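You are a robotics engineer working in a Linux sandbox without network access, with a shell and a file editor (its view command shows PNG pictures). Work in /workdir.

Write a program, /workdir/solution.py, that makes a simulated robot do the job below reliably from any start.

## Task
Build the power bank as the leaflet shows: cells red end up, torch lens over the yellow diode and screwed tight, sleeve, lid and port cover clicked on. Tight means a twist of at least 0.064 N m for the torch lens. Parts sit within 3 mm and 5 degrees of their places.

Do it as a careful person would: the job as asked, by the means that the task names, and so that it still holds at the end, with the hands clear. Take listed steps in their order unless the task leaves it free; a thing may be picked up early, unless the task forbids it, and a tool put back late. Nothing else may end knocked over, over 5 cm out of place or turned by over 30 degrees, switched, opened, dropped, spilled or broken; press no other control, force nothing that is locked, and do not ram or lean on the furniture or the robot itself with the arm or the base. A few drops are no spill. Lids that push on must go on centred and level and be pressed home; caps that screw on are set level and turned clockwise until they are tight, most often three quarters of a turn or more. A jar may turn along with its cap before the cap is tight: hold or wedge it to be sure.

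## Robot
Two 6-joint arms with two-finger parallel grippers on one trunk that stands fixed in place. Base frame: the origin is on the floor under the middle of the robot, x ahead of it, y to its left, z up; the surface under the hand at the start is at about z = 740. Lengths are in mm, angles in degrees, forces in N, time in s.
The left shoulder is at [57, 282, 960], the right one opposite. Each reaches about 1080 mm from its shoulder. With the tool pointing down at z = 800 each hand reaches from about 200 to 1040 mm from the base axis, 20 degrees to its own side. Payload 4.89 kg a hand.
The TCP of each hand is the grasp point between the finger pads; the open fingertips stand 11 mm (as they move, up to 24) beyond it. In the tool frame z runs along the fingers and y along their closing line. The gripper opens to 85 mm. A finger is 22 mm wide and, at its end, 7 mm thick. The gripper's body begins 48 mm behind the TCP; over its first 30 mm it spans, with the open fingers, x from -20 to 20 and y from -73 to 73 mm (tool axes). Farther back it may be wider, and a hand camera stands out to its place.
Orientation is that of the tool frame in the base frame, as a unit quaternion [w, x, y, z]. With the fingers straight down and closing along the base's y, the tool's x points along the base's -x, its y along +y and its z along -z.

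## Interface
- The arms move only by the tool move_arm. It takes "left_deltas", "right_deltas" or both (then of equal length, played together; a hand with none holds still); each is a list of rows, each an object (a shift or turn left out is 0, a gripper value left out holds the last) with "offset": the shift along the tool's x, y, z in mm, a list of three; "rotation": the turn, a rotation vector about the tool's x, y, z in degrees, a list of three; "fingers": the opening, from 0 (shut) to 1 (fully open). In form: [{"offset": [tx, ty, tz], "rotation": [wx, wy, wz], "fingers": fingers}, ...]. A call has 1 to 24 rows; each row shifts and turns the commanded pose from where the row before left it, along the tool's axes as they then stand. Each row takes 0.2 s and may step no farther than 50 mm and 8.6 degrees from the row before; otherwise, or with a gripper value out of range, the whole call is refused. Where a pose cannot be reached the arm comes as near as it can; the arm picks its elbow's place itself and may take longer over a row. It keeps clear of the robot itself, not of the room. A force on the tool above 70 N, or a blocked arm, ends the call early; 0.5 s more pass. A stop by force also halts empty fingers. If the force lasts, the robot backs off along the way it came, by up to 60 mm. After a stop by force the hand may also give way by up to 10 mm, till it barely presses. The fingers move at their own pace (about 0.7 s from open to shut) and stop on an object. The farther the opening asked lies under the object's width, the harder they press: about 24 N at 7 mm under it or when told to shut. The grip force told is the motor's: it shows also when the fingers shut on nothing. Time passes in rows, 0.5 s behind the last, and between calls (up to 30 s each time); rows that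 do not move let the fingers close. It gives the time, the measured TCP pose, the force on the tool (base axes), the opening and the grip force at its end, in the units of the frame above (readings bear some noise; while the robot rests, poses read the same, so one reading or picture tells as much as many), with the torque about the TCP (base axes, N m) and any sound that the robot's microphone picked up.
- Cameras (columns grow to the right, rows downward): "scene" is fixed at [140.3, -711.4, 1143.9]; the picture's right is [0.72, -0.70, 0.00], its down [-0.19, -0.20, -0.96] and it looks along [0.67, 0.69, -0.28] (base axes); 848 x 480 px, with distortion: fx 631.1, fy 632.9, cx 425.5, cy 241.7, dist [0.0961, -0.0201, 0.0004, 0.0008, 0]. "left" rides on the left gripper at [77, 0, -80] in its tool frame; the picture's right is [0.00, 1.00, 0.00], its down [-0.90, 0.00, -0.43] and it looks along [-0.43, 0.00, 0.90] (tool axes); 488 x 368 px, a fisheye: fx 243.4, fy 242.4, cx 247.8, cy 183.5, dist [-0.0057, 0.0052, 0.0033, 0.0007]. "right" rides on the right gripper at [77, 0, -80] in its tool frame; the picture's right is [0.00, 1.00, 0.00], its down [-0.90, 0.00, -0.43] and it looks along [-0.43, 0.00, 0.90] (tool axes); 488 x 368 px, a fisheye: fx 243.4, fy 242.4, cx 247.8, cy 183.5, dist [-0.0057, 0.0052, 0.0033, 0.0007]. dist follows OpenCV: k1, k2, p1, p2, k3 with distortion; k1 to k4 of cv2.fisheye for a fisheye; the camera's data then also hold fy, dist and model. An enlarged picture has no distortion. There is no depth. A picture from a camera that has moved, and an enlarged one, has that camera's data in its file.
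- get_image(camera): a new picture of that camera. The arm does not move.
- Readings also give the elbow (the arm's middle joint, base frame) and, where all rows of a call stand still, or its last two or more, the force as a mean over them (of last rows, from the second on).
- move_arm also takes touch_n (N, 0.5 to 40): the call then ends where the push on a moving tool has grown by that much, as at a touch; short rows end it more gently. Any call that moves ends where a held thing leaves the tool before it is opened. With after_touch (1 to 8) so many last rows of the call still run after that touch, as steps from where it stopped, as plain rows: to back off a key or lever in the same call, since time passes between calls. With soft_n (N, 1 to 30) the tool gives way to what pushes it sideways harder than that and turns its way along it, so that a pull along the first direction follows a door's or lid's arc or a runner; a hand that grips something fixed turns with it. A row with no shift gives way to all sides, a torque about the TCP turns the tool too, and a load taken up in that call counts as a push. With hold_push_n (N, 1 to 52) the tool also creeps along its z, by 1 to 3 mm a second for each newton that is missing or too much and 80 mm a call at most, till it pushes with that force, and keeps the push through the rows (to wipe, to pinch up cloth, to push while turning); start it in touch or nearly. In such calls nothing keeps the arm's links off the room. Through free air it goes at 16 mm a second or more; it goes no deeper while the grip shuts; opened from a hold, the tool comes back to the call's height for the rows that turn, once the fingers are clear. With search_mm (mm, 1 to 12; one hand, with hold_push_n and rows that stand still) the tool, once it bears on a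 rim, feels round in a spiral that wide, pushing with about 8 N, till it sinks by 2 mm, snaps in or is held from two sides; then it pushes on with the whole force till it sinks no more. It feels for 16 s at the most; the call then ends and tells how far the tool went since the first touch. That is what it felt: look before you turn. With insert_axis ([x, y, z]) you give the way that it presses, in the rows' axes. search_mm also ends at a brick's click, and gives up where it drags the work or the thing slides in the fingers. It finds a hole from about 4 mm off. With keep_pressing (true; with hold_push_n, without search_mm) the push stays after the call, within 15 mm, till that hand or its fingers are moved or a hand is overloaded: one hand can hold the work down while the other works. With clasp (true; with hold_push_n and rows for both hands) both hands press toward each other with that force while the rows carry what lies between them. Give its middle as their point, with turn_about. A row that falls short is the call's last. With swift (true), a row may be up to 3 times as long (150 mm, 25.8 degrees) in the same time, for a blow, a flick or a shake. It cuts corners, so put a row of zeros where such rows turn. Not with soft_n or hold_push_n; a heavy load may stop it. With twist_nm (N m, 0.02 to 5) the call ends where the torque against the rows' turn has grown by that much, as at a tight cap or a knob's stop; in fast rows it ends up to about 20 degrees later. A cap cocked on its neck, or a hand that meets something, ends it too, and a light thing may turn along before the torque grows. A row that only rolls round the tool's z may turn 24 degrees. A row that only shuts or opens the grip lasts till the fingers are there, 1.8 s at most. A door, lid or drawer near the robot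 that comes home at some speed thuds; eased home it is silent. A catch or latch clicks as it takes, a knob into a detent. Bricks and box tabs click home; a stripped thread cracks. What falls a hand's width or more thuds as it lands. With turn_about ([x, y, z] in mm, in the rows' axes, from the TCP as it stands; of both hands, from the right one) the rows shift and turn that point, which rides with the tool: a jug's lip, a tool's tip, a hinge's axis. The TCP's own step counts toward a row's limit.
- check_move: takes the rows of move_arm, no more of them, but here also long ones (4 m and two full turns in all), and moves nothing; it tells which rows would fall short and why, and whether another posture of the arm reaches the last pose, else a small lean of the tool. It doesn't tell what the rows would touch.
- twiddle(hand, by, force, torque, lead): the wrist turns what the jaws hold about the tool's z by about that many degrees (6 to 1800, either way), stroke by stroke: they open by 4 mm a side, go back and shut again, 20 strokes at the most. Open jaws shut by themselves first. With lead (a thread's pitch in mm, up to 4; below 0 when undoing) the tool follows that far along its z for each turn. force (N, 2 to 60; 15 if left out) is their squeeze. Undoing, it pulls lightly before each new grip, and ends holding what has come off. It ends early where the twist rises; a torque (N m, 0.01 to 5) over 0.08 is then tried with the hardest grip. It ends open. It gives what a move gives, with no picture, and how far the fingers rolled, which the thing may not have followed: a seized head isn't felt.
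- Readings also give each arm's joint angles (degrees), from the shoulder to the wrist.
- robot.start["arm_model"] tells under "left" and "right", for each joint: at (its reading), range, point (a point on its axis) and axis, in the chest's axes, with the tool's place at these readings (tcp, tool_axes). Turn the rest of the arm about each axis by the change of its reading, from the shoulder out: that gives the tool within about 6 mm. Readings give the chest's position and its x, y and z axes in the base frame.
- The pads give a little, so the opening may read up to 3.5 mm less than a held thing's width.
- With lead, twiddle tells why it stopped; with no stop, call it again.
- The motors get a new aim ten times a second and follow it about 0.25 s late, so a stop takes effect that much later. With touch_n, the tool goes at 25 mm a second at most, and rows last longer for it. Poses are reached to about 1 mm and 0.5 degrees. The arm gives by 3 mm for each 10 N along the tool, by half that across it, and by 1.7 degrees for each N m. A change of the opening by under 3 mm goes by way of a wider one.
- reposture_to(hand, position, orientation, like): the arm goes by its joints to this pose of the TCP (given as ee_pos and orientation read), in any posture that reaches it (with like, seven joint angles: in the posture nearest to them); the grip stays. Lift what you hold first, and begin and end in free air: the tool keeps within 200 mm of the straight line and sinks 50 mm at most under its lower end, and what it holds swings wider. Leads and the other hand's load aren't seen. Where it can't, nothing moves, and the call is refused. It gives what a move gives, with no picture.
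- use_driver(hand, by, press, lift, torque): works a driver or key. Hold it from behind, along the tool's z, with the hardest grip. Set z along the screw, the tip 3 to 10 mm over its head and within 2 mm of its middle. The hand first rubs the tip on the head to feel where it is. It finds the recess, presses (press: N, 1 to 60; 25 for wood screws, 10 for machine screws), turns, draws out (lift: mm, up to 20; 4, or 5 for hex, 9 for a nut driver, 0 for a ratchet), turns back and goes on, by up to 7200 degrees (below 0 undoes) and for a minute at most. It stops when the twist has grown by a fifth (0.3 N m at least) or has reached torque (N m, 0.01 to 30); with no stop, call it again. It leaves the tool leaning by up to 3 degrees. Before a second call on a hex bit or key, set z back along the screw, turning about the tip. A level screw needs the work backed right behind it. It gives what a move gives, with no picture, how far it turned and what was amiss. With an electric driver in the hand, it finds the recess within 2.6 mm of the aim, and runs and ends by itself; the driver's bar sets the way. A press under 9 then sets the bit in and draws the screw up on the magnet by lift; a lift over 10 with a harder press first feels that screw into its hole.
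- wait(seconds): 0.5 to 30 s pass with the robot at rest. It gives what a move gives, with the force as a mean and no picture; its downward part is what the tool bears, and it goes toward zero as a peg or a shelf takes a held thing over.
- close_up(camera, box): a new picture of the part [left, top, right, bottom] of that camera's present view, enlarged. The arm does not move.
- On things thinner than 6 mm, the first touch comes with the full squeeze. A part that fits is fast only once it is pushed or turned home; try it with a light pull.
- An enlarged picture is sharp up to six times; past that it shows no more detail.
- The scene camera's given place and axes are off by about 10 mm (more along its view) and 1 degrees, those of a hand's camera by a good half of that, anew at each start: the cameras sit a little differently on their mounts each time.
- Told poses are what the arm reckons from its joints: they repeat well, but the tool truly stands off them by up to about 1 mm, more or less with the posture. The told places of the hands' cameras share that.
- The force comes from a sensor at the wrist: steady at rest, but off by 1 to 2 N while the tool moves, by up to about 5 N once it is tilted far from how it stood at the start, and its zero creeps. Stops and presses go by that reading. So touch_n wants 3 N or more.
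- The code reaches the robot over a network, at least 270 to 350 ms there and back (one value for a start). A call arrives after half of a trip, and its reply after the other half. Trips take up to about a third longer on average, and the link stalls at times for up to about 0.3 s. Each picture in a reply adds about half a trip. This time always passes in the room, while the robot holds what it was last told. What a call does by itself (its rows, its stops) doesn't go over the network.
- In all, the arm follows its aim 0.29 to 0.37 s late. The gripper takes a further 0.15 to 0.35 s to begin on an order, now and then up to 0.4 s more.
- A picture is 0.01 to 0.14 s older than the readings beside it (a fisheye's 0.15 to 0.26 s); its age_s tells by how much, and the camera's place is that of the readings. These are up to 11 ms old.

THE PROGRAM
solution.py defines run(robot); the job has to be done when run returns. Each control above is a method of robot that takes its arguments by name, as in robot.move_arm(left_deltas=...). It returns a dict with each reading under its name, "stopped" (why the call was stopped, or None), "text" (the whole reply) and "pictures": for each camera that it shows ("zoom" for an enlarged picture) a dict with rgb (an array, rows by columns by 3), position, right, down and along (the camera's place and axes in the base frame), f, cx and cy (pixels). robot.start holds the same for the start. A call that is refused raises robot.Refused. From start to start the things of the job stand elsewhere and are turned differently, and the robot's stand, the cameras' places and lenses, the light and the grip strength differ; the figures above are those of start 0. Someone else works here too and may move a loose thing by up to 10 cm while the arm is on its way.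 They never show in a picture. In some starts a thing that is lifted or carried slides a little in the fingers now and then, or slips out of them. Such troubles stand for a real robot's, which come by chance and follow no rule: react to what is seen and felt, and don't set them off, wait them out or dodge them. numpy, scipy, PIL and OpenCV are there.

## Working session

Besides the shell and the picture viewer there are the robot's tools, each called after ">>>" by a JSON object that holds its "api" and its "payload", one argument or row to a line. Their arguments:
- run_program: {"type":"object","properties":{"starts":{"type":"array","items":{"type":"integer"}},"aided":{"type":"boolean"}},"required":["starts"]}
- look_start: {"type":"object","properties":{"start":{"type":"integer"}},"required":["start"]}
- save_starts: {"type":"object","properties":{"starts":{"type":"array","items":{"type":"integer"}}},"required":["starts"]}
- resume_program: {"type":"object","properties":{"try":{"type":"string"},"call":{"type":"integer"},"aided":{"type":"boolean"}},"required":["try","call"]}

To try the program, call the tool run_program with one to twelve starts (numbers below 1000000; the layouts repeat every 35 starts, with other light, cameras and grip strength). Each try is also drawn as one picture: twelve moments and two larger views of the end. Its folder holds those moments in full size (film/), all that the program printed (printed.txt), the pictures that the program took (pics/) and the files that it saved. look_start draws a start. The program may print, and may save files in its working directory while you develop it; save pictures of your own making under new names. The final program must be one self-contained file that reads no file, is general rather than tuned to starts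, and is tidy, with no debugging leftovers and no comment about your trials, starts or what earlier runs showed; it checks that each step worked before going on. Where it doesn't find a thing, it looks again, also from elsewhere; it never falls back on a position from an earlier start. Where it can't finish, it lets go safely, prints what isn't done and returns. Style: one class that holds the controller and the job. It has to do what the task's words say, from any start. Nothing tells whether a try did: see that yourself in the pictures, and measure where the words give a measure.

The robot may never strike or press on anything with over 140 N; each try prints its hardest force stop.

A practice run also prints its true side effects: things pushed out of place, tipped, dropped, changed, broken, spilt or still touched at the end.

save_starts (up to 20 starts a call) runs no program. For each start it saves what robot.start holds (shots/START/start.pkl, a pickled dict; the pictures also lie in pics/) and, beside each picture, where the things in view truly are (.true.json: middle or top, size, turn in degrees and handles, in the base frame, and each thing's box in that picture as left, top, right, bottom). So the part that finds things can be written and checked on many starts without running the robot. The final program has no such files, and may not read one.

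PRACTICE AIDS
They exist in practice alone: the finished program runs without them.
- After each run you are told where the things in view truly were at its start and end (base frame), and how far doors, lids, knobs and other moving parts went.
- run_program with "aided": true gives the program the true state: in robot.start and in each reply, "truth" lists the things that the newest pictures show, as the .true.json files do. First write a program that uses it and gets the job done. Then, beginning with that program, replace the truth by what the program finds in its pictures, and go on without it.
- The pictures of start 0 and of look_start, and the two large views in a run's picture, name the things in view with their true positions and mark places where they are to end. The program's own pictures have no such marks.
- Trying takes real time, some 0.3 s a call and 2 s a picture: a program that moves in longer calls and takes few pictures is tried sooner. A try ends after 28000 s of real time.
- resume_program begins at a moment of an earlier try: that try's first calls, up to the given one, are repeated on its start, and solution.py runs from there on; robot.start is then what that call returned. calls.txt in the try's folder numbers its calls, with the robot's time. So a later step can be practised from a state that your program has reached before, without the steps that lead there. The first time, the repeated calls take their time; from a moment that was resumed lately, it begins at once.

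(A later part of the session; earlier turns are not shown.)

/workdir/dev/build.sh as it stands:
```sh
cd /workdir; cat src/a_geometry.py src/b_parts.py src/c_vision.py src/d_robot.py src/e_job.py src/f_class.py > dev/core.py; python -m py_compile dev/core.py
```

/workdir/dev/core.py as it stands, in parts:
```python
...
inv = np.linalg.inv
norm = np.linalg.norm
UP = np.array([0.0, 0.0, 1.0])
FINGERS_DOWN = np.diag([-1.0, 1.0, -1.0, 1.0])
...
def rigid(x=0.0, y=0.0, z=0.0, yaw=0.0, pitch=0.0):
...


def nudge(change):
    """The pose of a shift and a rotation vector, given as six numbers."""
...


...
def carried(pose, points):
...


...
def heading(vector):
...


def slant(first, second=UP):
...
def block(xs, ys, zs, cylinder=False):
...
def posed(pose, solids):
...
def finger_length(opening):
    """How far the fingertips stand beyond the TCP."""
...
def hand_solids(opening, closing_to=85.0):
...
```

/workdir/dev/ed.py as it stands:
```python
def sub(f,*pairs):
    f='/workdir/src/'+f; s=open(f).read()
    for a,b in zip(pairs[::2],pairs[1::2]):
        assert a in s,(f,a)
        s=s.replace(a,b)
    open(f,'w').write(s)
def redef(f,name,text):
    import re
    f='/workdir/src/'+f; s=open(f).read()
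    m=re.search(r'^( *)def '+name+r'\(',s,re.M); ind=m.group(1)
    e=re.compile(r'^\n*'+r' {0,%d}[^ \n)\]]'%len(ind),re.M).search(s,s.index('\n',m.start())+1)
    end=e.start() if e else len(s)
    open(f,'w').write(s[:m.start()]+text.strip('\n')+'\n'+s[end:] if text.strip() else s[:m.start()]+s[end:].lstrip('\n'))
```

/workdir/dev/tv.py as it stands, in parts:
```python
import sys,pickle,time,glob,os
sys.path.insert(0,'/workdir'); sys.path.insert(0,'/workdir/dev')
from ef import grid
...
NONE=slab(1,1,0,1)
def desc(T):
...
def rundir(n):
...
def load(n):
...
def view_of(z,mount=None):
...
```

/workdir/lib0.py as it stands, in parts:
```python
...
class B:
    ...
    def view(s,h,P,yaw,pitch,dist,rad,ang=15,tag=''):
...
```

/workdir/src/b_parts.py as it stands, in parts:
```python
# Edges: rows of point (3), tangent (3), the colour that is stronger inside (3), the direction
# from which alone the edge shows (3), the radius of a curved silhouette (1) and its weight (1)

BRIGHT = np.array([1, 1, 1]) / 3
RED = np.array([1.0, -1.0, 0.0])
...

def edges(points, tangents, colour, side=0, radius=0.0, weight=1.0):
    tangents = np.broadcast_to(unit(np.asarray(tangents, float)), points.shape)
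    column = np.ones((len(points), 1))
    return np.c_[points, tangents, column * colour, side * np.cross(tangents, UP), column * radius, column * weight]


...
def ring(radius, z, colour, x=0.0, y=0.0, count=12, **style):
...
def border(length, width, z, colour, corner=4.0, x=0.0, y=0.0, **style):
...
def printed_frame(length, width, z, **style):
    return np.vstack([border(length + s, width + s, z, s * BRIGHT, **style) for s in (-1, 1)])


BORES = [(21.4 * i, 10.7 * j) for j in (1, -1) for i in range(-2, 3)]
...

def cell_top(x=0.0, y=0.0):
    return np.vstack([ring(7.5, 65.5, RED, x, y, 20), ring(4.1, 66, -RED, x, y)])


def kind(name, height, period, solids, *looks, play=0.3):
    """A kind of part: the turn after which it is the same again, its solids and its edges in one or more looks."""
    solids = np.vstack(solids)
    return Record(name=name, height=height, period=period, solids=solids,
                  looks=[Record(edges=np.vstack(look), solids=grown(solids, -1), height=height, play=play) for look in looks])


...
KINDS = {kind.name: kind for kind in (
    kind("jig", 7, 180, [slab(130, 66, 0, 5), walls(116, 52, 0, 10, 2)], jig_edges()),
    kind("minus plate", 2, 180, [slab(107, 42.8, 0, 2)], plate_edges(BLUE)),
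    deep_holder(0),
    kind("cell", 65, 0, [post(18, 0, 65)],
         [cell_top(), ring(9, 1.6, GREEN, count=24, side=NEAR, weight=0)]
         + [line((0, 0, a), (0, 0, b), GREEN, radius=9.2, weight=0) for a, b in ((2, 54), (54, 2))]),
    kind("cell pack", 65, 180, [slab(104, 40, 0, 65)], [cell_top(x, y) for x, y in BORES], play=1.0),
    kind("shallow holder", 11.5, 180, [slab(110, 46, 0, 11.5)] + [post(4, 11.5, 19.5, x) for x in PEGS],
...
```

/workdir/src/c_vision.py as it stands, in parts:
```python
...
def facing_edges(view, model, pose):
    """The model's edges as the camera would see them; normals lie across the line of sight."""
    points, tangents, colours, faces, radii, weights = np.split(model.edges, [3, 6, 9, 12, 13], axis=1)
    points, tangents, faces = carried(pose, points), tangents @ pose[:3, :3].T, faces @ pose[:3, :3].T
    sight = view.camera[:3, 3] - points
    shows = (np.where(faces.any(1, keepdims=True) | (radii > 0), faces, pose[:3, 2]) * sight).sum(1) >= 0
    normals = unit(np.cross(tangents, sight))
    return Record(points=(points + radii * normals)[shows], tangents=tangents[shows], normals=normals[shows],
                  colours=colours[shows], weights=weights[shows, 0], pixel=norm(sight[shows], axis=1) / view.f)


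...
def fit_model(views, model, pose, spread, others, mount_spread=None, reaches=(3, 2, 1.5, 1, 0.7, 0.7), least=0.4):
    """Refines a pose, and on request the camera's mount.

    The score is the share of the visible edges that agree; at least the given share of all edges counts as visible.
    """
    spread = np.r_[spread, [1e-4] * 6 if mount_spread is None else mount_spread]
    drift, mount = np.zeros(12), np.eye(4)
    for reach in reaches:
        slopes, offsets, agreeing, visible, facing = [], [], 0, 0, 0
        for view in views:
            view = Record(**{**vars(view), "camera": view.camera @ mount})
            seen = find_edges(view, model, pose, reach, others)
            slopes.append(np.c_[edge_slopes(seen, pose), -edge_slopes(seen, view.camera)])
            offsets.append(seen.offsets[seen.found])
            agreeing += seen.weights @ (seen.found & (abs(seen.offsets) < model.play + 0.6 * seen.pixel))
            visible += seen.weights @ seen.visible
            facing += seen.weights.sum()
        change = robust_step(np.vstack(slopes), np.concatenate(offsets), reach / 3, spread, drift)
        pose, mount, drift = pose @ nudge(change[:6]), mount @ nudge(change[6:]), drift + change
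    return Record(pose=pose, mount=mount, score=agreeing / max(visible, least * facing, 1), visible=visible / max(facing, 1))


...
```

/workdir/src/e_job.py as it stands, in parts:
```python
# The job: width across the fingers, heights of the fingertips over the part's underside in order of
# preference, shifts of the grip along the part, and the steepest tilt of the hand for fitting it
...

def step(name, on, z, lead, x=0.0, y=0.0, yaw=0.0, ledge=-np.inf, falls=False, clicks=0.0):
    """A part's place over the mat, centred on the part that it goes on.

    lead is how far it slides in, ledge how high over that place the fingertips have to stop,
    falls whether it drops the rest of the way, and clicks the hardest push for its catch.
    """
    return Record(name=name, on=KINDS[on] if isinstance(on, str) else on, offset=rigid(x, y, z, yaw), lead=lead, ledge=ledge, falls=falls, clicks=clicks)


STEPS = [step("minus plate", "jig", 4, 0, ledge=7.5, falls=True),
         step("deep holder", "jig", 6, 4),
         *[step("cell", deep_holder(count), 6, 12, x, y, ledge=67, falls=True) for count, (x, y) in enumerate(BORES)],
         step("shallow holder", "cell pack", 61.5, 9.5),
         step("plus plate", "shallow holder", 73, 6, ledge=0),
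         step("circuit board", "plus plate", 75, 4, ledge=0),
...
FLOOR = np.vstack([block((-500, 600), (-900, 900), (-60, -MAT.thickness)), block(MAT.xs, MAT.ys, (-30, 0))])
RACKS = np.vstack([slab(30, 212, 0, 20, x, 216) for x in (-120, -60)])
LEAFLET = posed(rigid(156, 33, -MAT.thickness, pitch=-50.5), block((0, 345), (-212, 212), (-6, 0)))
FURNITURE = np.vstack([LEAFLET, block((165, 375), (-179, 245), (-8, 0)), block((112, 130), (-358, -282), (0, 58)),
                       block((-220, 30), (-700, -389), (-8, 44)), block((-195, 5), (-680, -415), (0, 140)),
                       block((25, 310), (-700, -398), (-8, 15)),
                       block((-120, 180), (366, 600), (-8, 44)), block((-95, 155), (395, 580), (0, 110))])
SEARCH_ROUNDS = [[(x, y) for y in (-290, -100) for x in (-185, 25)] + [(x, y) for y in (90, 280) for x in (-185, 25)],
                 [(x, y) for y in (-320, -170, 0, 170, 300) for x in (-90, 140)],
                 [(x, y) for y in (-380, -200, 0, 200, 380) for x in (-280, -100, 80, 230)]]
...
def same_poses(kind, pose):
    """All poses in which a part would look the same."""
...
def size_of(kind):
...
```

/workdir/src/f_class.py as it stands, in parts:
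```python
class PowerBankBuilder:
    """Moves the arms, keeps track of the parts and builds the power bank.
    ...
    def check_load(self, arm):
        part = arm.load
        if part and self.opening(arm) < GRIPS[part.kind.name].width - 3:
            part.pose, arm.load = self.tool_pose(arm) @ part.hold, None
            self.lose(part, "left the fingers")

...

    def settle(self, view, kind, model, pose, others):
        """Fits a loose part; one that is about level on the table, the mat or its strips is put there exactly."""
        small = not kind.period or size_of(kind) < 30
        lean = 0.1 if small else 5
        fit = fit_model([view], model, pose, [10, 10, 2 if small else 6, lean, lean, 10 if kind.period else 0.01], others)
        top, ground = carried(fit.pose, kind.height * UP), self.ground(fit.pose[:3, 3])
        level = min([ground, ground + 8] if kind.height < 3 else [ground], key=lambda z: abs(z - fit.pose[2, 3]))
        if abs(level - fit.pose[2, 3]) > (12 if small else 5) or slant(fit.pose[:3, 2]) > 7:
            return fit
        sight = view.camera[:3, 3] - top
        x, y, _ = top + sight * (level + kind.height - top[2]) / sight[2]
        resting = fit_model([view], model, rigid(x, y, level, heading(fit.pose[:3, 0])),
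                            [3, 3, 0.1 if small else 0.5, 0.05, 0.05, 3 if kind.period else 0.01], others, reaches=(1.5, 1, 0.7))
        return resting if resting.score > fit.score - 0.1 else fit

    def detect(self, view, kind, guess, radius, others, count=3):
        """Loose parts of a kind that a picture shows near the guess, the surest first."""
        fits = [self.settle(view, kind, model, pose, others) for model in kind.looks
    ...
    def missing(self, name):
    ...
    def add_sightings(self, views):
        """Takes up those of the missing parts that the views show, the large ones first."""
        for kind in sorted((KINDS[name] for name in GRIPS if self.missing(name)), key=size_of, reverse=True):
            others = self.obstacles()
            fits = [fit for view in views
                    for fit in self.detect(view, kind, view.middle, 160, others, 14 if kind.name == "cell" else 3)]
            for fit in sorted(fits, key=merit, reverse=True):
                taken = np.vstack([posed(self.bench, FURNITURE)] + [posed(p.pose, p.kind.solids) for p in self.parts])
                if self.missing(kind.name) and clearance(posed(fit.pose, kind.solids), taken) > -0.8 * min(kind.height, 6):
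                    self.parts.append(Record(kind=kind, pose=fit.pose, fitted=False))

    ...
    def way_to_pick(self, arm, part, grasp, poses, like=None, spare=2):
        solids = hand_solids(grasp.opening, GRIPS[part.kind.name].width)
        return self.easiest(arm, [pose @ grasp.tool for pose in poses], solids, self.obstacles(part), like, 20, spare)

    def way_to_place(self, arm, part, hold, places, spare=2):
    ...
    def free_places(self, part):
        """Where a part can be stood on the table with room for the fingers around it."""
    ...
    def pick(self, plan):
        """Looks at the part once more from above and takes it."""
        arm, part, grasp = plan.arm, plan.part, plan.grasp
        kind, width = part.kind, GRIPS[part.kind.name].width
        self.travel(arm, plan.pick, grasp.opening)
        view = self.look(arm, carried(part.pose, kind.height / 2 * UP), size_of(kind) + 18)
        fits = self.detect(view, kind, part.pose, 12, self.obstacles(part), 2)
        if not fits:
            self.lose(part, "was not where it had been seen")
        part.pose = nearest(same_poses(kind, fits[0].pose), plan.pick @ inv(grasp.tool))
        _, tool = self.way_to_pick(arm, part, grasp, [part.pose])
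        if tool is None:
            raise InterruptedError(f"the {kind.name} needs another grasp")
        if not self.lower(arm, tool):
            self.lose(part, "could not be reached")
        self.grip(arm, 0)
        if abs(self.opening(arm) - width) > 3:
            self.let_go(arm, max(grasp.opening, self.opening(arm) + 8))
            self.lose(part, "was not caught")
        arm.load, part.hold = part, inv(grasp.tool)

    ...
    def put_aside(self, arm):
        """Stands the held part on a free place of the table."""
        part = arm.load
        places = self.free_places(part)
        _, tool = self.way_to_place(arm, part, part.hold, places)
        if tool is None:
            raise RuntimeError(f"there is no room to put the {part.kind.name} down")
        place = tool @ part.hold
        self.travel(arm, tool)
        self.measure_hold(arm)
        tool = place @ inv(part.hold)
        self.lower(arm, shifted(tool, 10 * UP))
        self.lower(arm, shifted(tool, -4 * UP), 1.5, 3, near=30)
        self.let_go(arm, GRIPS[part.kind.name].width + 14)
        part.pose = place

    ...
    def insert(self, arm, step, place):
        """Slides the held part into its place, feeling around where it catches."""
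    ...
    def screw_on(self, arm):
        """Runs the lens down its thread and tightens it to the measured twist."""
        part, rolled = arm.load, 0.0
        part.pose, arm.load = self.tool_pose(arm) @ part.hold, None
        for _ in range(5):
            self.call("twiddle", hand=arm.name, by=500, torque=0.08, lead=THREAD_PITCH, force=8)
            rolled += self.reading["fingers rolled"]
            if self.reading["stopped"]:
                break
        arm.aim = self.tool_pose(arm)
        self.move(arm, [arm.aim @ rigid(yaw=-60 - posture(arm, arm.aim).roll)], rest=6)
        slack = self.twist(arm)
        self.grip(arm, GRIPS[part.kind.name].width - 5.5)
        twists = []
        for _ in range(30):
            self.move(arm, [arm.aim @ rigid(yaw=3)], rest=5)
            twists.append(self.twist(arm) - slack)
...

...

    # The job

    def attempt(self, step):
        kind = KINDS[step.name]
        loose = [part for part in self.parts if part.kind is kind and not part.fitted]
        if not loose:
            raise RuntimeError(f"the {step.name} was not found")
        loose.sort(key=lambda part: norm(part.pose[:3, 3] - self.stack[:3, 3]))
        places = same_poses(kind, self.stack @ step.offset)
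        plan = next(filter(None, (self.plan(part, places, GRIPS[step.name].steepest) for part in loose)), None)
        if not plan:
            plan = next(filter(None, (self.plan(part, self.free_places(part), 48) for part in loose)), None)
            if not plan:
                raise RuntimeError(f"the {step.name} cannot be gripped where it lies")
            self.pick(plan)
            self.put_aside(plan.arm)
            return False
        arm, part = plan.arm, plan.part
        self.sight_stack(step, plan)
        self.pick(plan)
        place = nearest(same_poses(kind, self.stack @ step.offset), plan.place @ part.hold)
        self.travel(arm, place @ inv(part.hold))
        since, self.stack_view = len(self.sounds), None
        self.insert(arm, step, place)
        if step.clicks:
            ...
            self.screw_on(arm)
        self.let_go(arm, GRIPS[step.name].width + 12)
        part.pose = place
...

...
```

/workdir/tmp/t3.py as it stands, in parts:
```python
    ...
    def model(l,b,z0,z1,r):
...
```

View /workdir/tmp/a.png

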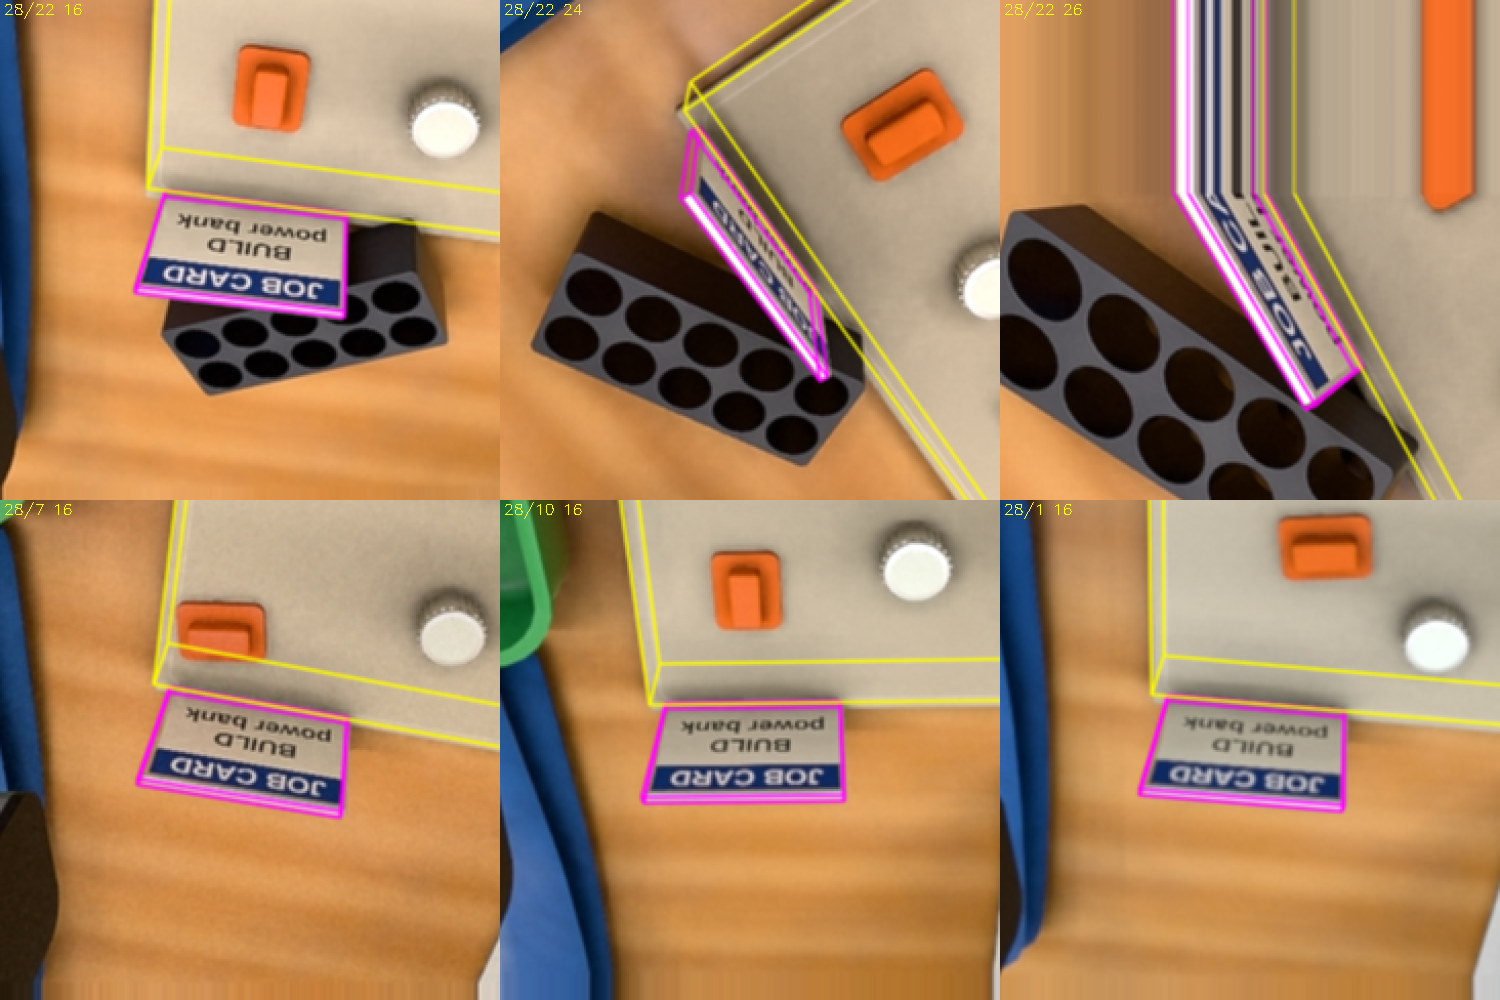

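```bash
cd /workdir; cat > tmp/e2.py <<'EOF'
import sys,re; sys.path.insert(0,'/workdir/dev')
from ed import *
# per-edge play
sub('b_parts.py','''# from which alone the edge shows (3), the radius of a curved silhouette (1) and its weight (1)''',
'''# from which alone the edge shows (3), the radius of a curved silhouette, its weight and its play (1 each)''',
'def edges(points, tangents, colour, side=0, radius=0.0, weight=1.0):','def edges(points, tangents, colour, side=0, radius=0.0, weight=1.0, play=0.3):',
'column * radius, column * weight]','column * (radius, weight, play)]',
'border(length + s, width + s, z, s * BRIGHT, **style)','border(length + s, width + s, z, s * BRIGHT, play=1.0, weight=0.6, **style)',
'''def cell_top(x=0.0, y=0.0):
    return np.vstack([ring(7.5, 65.5, RED, x, y, 20), ring(4.1, 66, -RED, x, y)])''','''def cell_top(x=0.0, y=0.0, play=0.3):
    return np.vstack([ring(7.5, 65.5, RED, x, y, 20, play=play), ring(4.1, 66, -RED, x, y, play=play)])''',
'def kind(name, height, period, solids, *looks, play=0.3):','def kind(name, height, period, solids, *looks):',', height=height, play=play) for look',', height=height) for look',
'[cell_top(x, y) for x, y in BORES], play=1.0)','[cell_top(x, y, 1.0) for x, y in BORES])')
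sub('c_vision.py','''points, tangents, colours, faces, radii, weights = np.split(model.edges, [3, 6, 9, 12, 13], axis=1)''','''points, tangents, colours, faces, radii, weights, plays = np.split(model.edges, [3, 6, 9, 12, 13, 14], axis=1)''',
'''colours=colours[shows], weights=weights[shows, 0], pixel=norm(sight[shows], axis=1) / view.f)''','''colours=colours[shows], weights=weights[shows, 0], plays=plays[shows, 0],
                  pixel=norm(sight[shows], axis=1) / view.f)''','model.play + 0.6','seen.plays + 0.6')
# grips
s=open('/workdir/src/e_job.py').read()
a=s.index('# The job:'); b=s.index('def step(')
s=s[:a]+'''# The job

def grip(width, top, tips, span=0.0, steepest=-1, x=0.0, yaws=(0,)):
    """A way to take a part: between faces that far apart and that high, up to span beside their middle.

    tips are the heights of the fingertips, in order of preference, and steepest is the hand's greatest tilt
    for fitting the part. Without it the grip only serves to move the part.
    """
    return Record(width=width, top=top, tips=tips, span=span, steepest=steepest, x=x, yaws=yaws)


GRIPS = {"minus plate": [grip(42.8, 2, (-2.5, 0.4), 42, 24)],
         "deep holder": [grip(46, 30, (14, 20), 45, 24)],
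         "cell": [grip(18, 65, (49,), steepest=24)],
         "shallow holder": [grip(46, 11.5, (3, 5.5, 7.5), 45, 24)],
         "plus plate": [grip(42.8, 2, (-2.5, 0.4), 42, 24)],
         "circuit board": [grip(36, 1.6, (-2.5, 0.4), 42, 24)],
         "sleeve": [grip(52, 74, (54,), 45, 16)],
         "lid": [grip(52, 14, (6.5, 1), 45, 16)],
         "torch lens": [grip(25, 14, (3,), steepest=0)],
         "port cover": [grip(12, 14, (4.2,), steepest=16), grip(24, 14, (4.2,), yaws=(90,))]}


'''+s[b:]
s=s.replace('block((112, 130), (-358, -282), (0, 58))','block((115, 119), (-358, -282), (0, 57))')
open('/workdir/src/e_job.py','w').write(s)
redef('e_job.py','grasps','''
def grasps(kind, fitting):
    """Poses of the tool in a part's frame for fitting it or for only moving it, the handiest first."""
    found = []
    for grip in GRIPS[kind.name]:
        steepest = grip.steepest if fitting else 48
        shifts = np.linspace(-grip.span, grip.span, 7) if grip.span else [0]
        yaws = [yaw + half for yaw in grip.yaws for half in ((0, 180) if kind.period == 360 else (0,))]
        for tilt, lean, shift, (rank, tip), spare, yaw in itertools.product(
                range(-48, 49, 8), (0,) if fitting else (0, -7, 7), shifts, enumerate(grip.tips), (16, 8), yaws):
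            sag = (grip.width + spare + 16) / 2 * np.sin(np.radians(abs(lean)))
            if abs(tilt) > steepest or lean and (not kind.period or tip + 1.7 * sag > grip.top - 3):
                continue
            middle = rigid(grip.x, 0, tip + sag + 11 * np.sin(np.radians(abs(tilt))), yaw) @ rigid(shift)
            tool = middle @ FINGERS_DOWN @ nudge([0, 0, 0, lean, 0, 0]) @ rigid(pitch=tilt) @ rigid(z=-finger_length(grip.width))
            cost = abs(tilt) / 2.5 + 2 * abs(lean) + abs(shift) / 3 + 3 * rank + (16 - spare) / 2
            found.append(Record(tool=tool, width=grip.width, opening=grip.width + spare, cost=cost))
    return sorted(found, key=lambda grasp: grasp.cost)
''')
redef('f_class.py','plan','''
    def plan(self, part, places, fitting):
        """The handiest arm and grasp to bring a part to one of the places, or None."""
        best, poses = Record(cost=np.inf), same_poses(part.kind, part.pose)
        for grasp, arm in itertools.product(grasps(part.kind, fitting), self.arms):
            cost = grasp.cost + 2 * (not self.stack_view or self.stack_view.arm is not arm)
            if cost + 12 < best.cost and self.way_to_pick(arm, part, grasp, poses, None, 4)[1] is not None:
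                place_cost, place = self.way_to_place(arm, part, inv(grasp.tool), places, 6)
                if cost + place_cost + 6 < best.cost:
                    pick_cost, pick = self.way_to_pick(arm, part, grasp, poses, place, 4)
                    if cost + place_cost + pick_cost < best.cost:
                        best = Record(cost=cost + place_cost + pick_cost, part=part, arm=arm, grasp=grasp, pick=pick, place=place)
        return best if best.cost < np.inf else None
''')
sub('f_class.py','GRIPS[part.kind.name].width - 3:','part.width - 3:','hand_solids(grasp.opening, GRIPS[part.kind.name].width)','hand_solids(grasp.opening, grasp.width)',
'kind, width = part.kind, GRIPS[part.kind.name].width','kind, width = part.kind, grasp.width','arm.load, part.hold = part, inv(grasp.tool)','arm.load, part.hold, part.width = part, inv(grasp.tool), width',
'GRIPS[part.kind.name].width + 14','part.width + 14','GRIPS[part.kind.name].width - 5.5','part.width - 5.5','GRIPS[step.name].width + 12','part.width + 12',
'GRIPS[step.name].steepest','True','self.free_places(part), 48)','self.free_places(part), False)',
'taken = np.vstack([posed(self.bench, FURNITURE)]','taken = np.vstack([posed(self.bench, np.vstack([FLOOR, FURNITURE]))]')
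redef('f_class.py','settle','''
    def settle(self, view, kind, model, pose, others):
        """Fits a loose part; one that is about level on the table, the mat or its strips is put there exactly."""
        small = not kind.period or size_of(kind) < 30
        lean, spin = 0.1 if small else 5, 1 if kind.period else 0.001
        pose = fit_model([view], model, pose, [10, 10, 1, 0.1, 0.1, 10 * spin], others, reaches=(5, 4)).pose
        fit = fit_model([view], model, pose, [10, 10, 2 if small else 6, lean, lean, 10 * spin], others)
        top, ground = carried(fit.pose, kind.height * UP), self.ground(fit.pose[:3, 3])
        level = min([ground, ground + 8] if kind.height < 3 else [ground], key=lambda z: abs(z - fit.pose[2, 3]))
        if abs(level - fit.pose[2, 3]) > (12 if small else 5) or slant(fit.pose[:3, 2]) > 7:
            return fit
        sight = view.camera[:3, 3] - top
        x, y, _ = top + sight * (level + kind.height - top[2]) / sight[2]
        resting = fit_model([view], model, rigid(x, y, level, heading(fit.pose[:3, 0])),
                            [3, 3, 0.1 if small else 0.5, 0.05, 0.05, 3 * spin], others, reaches=(1.5, 1, 0.7))
        return resting if resting.score > fit.score - (0.2 if small else 0.1) else fit
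''')
EOF
python tmp/e2.py && sh dev/build.sh
cat > dev/sv.py <<'EOF'
"""offline survey + planner on logged runs: python dev/sv.py 28/22 ..."""
from tv import *
import re
def builder(run):
    d=rundir(run); first=min(glob.glob(d+'/states/*.pkl'),key=lambda f:int(os.path.basename(f)[:-4]))
    b=PowerBankBuilder.__new__(PowerBankBuilder); vars(b).update(pickle.load(open(first,'rb')))
    b.jig.kind=KINDS['jig']; b.parts=[b.jig]; b.fixtures=posed(b.bench,np.vstack([FLOOR,RACKS,FURNITURE])); return b
def truth_of(S):
    T={}
    for z in S:
        t=z['truth'] or []
        for x in (t if isinstance(t,list) else t.get('things',[])): T[(x['name'],tuple(x['centre']))]=x
    return list(T.values())
NAMES={'cell':'battery cell','deep holder':'deep cell','shallow holder':'shallow cell','sleeve':'case sleeve','lid':'top lid','jig':'bottom s'}
def dry(b):
    for step in STEPS:
        kind=KINDS[step.name]; loose=sorted([p for p in b.parts if p.kind is kind and not p.fitted],key=lambda p:norm(p.pose[:3,3]-b.stack[:3,3]))
        if not loose: print('  none',step.name); continue
        t=time.time(); p=next(filter(None,(b.plan(q,same_poses(kind,b.stack@step.offset),True) for q in loose)),None); part=p.part if p else loose[0]
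        if not p:
            p=next(filter(None,(b.plan(q,b.free_places(q),False) for q in loose)),None)
            print('  relay',step.name,part.pose[:3,3],f'{time.time()-t:.1f}s',p and f"{p.arm.name} cost {p.cost:.1f} grasp {p.grasp.tool[:3,3]} z {p.grasp.tool[:3,2]} open {p.grasp.opening}")
            if p:
                part=p.part; part.pose=p.place@inv(p.grasp.tool)
                if not b.plan(part,same_poses(kind,b.stack@step.offset),True): print('  STILL NONE')
        elif p.cost>36: print('  costly',step.name,f"{p.arm.name} cost {p.cost:.1f} grasp {p.grasp.tool[:3,3]} z {p.grasp.tool[:3,2]} open {p.grasp.opening}")
        part.pose=b.stack@step.offset; part.fitted=True
if __name__=='__main__':
  for run in sys.argv[1:]:
    b=builder(run); S=[z for z in load(run) if 'survey' in z['who']][:8]; V=[view_of(z) for z in S]; T=truth_of(S)
    for v,(x,y) in zip(V,SEARCH_ROUNDS[0]): v.middle=b.bench@rigid(x,y)
    t=time.time(); b.add_sightings(V); print('==',run,f'{time.time()-t:.0f}s','missing',[n for n in GRIPS if b.missing(n)])
    for p in b.parts[1:]:
        c=carried(p.pose,p.kind.height/2*UP); m=[x for x in T if NAMES.get(p.kind.name,p.kind.name) in x['name']]
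        e=min([norm((c-x['centre'])[:2]) for x in m],default=None)
        if e is None or e>2: print('  ',p.kind.name,desc(p.pose),'err',e)
    dry(b)
EOF
cd dev; (python sv.py 28/22 28/7 > ../tmp/o1.txt 2>&1 & python sv.py 28/10 28/1 > ../tmp/o2.txt 2>&1; wait); cat ../tmp/o1.txt ../tmp/o2.txt
```

```text
== 28/22 45s missing []
   lid [914.42 149.4  748.83] yaw -89.7 tilt 0.0 err None
   port cover [ 925.86 -315.52  747.98] yaw 0.2 tilt 0.0 err None
   torch lens [ 925.52 -250.46  747.99] yaw 0.0 tilt 0.0 err None
  relay deep holder [1022.58 -288.99  744.62] 1.3s right cost 66.8 grasp [-58.95  -2.03  42.32] z [ 0.64  0.09 -0.76] open 62
== 28/7 52s missing []
   lid [914.25 200.91 748.61] yaw -89.8 tilt 0.0 err None
   port cover [ 948.18 -285.2   747.97] yaw 102.7 tilt 0.0 err None
   torch lens [ 924.15 -199.21  747.99] yaw -0.0 tilt 0.0 err None
  relay torch lens [ 924.15 -199.21  747.99] 0.2s right cost 19.4 grasp [ 0.    0.   26.93] z [ 0.  0. -1.] open 41
  relay port cover [ 948.18 -285.2   747.97] 0.1s right cost 19.0 grasp [ 0.   0.  28.2] z [ 0.  0. -1.] open 40
== 28/10 45s missing []
   lid [964.46   1.35 748.33] yaw -89.8 tilt 0.0 err None
   port cover [ 974.2  -464.48  747.99] yaw -0.1 tilt 0.0 err None
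   torch lens [ 960.72 -400.38  747.99] yaw 0.1 tilt 0.0 err None
  relay sleeve [964.77 140.94 747.75] 0.6s left cost 36.3 grasp [10.91  0.   77.29] z [-0.53  0.   -0.85] open 68
  relay lid [964.46   1.35 748.33] 3.7s left cost 59.6 grasp [-60.3    0.    28.45] z [ 0.74 -0.   -0.67] open 68
== 28/1 46s missing []
   lid [914.11 101.27 748.51] yaw -89.9 tilt 0.0 err None
   port cover [ 902.79 -343.55  748.  ] yaw 97.4 tilt 0.0 err None
   torch lens [ 934.57 -297.63  747.98] yaw 0.0 tilt 0.0 err None
```

```bash
cd /workdir; cat > tmp/e2.py <<'EOF'
import sys,re; sys.path.insert(0,'/workdir/dev')
from ed import *
sub('e_job.py','2 * abs(lean) + abs(shift) / 3 +','1.5 * abs(lean) + abs(shift) / 4 + (shift / 15) ** 2 +')
EOF
python tmp/e2.py; sh dev/build.sh
cat > dev/lay.py <<'EOF'
"""planner on all layouts from truth"""
from sv import *
import json
def layout(s):
    T={}
    for c in ['scene','left','right']:
        for t in json.load(open(f'/workdir/shots/{s}/pics/000_{c}.true.json'))['things']: T[(t['name'],tuple(t['centre']))]=t
    off=np.array([k[1] for k in T if k[0]=='minus plate'][0][:2])-[760,-200]
    b=PowerBankBuilder(Record(start=pickle.load(open(f'/workdir/shots/{s}/start.pkl','rb'))))
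    b.bench=rigid(865+off[0],-45+off[1],748); b.stack=b.bench@rigid(yaw=-90); b.fixtures=posed(b.bench,np.vstack([FLOOR,RACKS,FURNITURE])); b.parts=[Record(kind=KINDS['jig'],pose=b.stack,fitted=True)]
    for name in GRIPS:
        k=KINDS[name]; m=[t for t in T.values() if NAMES.get(name,name) in t['name']]
        for t in m:
            z={'minus plate':756,'plus plate':756,'circuit board':756}.get(name,t['centre'][2]-(10 if name=='shallow holder' else k.height/2))
            b.parts.append(Record(kind=k,pose=rigid(*t['centre'][:2],z+(2 if t['tilt']>2 else 0),t['yaw']),fitted=False))
        if not m:
            p={'lid':(915,100,-90),'torch lens':(925,-300,0),'port cover':(925,-365,0)}.get(name)
            if p: b.parts.append(Record(kind=k,pose=rigid(p[0]+off[0],p[1]+off[1],748,p[2]),fitted=False))
    return b
if __name__=='__main__':
    for s in map(int,sys.argv[1:]):
        print('==',s); dry(layout(s))
EOF
cd dev; (python lay.py $(seq 0 2 34) > ../tmp/o1.txt 2>&1 & python lay.py $(seq 1 2 34) > ../tmp/o2.txt 2>&1; wait); cat ../tmp/o1.txt ../tmp/o2.txt | grep -v "relay torch\|none cell" | tr '\n' ' ' | sed 's/   /\n   /g' | cut -c1-190
```

```text
== 0 == 2
   relay sleeve [915. 140. 748.] 0.2s left cost 20.5 grasp [ 0.
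    0.
   74.59] z [ 0.  0. -1.] open 68
   costly lid right cost 37.6 grasp [20.67 -0.
   29.32] z [-0.28  0.
   -0.96] open 68 == 4 == 6
   relay cell [1076.
   232.
   739.5] 0.3s left cost 32.9 grasp [-12.93
   0.
    75.52] z [ 0.53  0.
   -0.85] open 34 == 8 == 10
   relay sleeve [965. 140. 748.] 0.6s left cost 35.8 grasp [ 2.86  2.48 80.88] z [-0.14 -0.12 -0.98] open 68
   relay lid [965.
   0. 748.] 2.4s left cost 61.3 grasp [-13.23  -1.92  28.84] z [ 0.64  0.09 -0.76] open 68 == 12 == 14
   costly circuit board right cost 37.0 grasp [ 9.44 -0.
   23.17] z [-0.41  0.
   -0.91] open 52
   relay sleeve [965. 190. 748.] 0.5s left cost 31.4 grasp [ 0.
    2.51 79.55] z [ 0.
   -0.12 -0.99] open 68
   relay lid [965.  50. 748.] 1.5s left cost 43.4 grasp [-15.3
    0.
    28.45] z [ 0.74 -0.
   -0.67] open 68 == 16
   costly circuit board right cost 37.3 grasp [ 9.44  0.
   23.17] z [-0.41  0.
   -0.91] open 52
   relay sleeve [965. 190. 748.] 0.6s left cost 31.4 grasp [ 0.
    2.51 79.55] z [ 0.
   -0.12 -0.99] open 68
   relay lid [965.  50. 748.] 1.6s left cost 43.5 grasp [-15.3
    0.
    28.45] z [ 0.74 -0.
   -0.67] open 68 == 18 == 20 == 22
   relay deep holder [1023. -288.  746.] 1.4s right cost 57.7 grasp [-50.98  -2.54  42.49] z [ 0.28  0.12 -0.95] open 62 == 24 == 26 == 28 == 30 == 32 == 34 == 1 == 3 == 5 == 7 == 9 == 11
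   relay sleeve [965. 140. 748.] 0.6s left cost 35.7 grasp [ 2.86  2.48 80.88] z [-0.14 -0.12 -0.98] open 68
   relay lid [965.
   0. 748.] 2.5s left cost 61.2 grasp [-13.23  -1.92  28.84] z [ 0.64  0.09 -0.76] open 68 == 13 == 15
   relay sleeve [965. 140. 748.] 0.6s left cost 35.4 grasp [-2.86 -2.48 80.88] z [ 0.14  0.12 -0.98] open 68
   relay lid [965.
   0. 748.] 2.2s left cost 61.1 grasp [-13.23  -1.92  28.84] z [ 0.64  0.09 -0.76] open 68 == 17 == 19
   relay sleeve [915. 140. 748.] 0.3s left cost 20.1 grasp [ 0.
    0.
   74.59] z [ 0.  0. -1.] open 68
   costly lid right cost 37.8 grasp [20.67 -0.
   29.32] z [-0.28  0.
   -0.96] open 68 == 21 == 23 == 25
   relay sleeve [915. 140. 748.] 0.3s left cost 20.6 grasp [ 0.
    0.
   74.59] z [ 0.  0. -1.] open 68
   costly lid right cost 37.8 grasp [20.67 -0.
   29.32] z [-0.28  0.
   -0.96] open 68 == 27
   relay sleeve [965. 140. 748.] 0.6s left cost 35.4 grasp [-2.86 -2.48 80.88] z [ 0.14  0.12 -0.98] open 68
   relay lid [965.
   0. 748.] 2.5s left cost 61.1 grasp [-13.23  -1.92  28.84] z [ 0.64  0.09 -0.76] open 68 == 29 == 31
   costly circuit board right cost 37.2 grasp [ 9.44 -0.
   23.17] z [-0.41  0.
   -0.91] open 52
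   relay sleeve [965. 190. 748.] 0.5s left cost 31.1 grasp [ 0.
   -2.51 79.55] z [ 0.
    0.12 -0.99] open 68
   relay lid [965.  50. 748.] 1.9s left cost 45.0 grasp [-15.3
    0.
    28.45] z [ 0.74 -0.
   -0.67] open 68 == 33
   costly sleeve left cost 52.2 grasp [-50.67
   0.
    76.82] z [ 0.28  0.
   -0.96] open 68
   costly lid left cost 43.9 grasp [-35.67
   0.
    29.32] z [ 0.28  0.
   -0.96] open 68 
```

```bash
cd /workdir; cat > tmp/e2.py <<'EOF'
import sys,re; sys.path.insert(0,'/workdir/dev')
from ed import *
s=open('/workdir/src/e_job.py').read()
a=s.index('# The job'); b=s.index('def step(')
s=s[:a]+'''# The job

def grip(width, top, tips, span=0.0, fitting=(-1, -1), x=0.0, yaws=(0,)):
    """A way to take a part: between faces that far apart and that high, up to span beside their middle.

    tips are the heights of the fingertips, in order of preference. fitting is the hand's greatest tilt and
    shift for fitting the part; without it the grip only serves to move the part.
    """
    return Record(width=width, top=top, tips=tips, span=span, fitting=fitting, x=x, yaws=yaws)


GRIPS = {"minus plate": [grip(42.8, 2, (-2.5, 0.4), 42, (24, 30))],
         "deep holder": [grip(46, 30, (14, 20), 45, (24, 30))],
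         "cell": [grip(18, 65, (49,), fitting=(24, 0))],
         "shallow holder": [grip(46, 11.5, (3, 5.5, 7.5), 45, (24, 30))],
         "plus plate": [grip(42.8, 2, (-2.5, 0.4), 42, (24, 30))],
         "circuit board": [grip(36, 1.6, (-2.5, 0.4), 42, (24, 30))],
         "sleeve": [grip(52, 74, (54,), 45, (16, 15))],
         "lid": [grip(52, 14, (6.5, 1), 45, (16, 15))],
         "torch lens": [grip(25, 14, (3,), fitting=(0, 0))],
         "port cover": [grip(12, 14, (4.2,), fitting=(16, 0)), grip(24, 14, (4.2,), yaws=(90,))]}


'''+s[b:]
open('/workdir/src/e_job.py','w').write(s)
redef('e_job.py','grasps','''
def grasps(kind, fitting):
    """Poses of the tool in a part's frame for fitting it or for only moving it, the handiest first.

    A hand that leans reaches farther; the part then settles square between the fingers.
    """
    found = []
    for grip in GRIPS[kind.name]:
        steepest, farthest = grip.fitting if fitting else (48, grip.span)
        shifts = np.linspace(-grip.span, grip.span, 7) if grip.span else [0]
        yaws = [yaw + half for yaw in grip.yaws for half in ((0, 180) if kind.period == 360 else (0,))]
        for tilt, lean, shift, (rank, tip), spare, yaw in itertools.product(
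                range(-48, 49, 8), (0,) if fitting else (0, -7, 7), shifts, enumerate(grip.tips), (16, 8), yaws):
            sag = (grip.width + spare + 16) / 2 * np.sin(np.radians(abs(lean)))
            if abs(tilt) > steepest or abs(shift) > farthest or lean and (not kind.period or tip + 1.7 * sag > grip.top - 3):
                continue
            middle = rigid(grip.x, 0, tip + sag + 11 * np.sin(np.radians(abs(tilt))), yaw) @ rigid(shift) @ FINGERS_DOWN
            hand = rigid(pitch=tilt) @ rigid(z=-finger_length(grip.width))
            cost = abs(tilt) / 2.5 + 1.5 * abs(lean) + abs(shift) / 4 + (shift / 15) ** 2 + 3 * rank + (16 - spare) / 2
            found.append(Record(tool=middle @ nudge([0, 0, 0, lean, 0, 0]) @ hand, hold=inv(middle @ hand),
                                width=grip.width, opening=grip.width + spare, cost=cost))
    return sorted(found, key=lambda grasp: grasp.cost)
''')
sub('f_class.py','self.way_to_place(arm, part, inv(grasp.tool), places, 6)','self.way_to_place(arm, part, grasp.hold, places, 6)','= part, inv(grasp.tool), width','= part, grasp.hold, width')
EOF
python tmp/e2.py; sh dev/build.sh; cd dev; python lay.py 33 10 2| cut -c1-160
```

```text
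== 33
  relay sleeve [915. 190. 748.] 0.2s left cost 20.1 grasp [ 0.    0.   74.59] z [ 0.  0. -1.] open 68
  relay lid [915.  50. 748.] 0.7s left cost 26.0 grasp [-2.86  0.   28.42] z [ 0.14  0.   -0.99] open 68
== 10
  relay sleeve [965. 140. 748.] 0.5s left cost 35.7 grasp [ 2.86  2.48 80.88] z [-0.14 -0.12 -0.98] open 68
  relay lid [965.   0. 748.] 2.2s left cost 61.3 grasp [-13.23  -1.92  28.84] z [ 0.64  0.09 -0.76] open 68
== 2
  relay sleeve [915. 140. 748.] 0.2s left cost 20.5 grasp [ 0.    0.   74.59] z [ 0.  0. -1.] open 68
  costly lid right cost 37.6 grasp [20.67 -0.   29.32] z [-0.28  0.   -0.96] open 68
```

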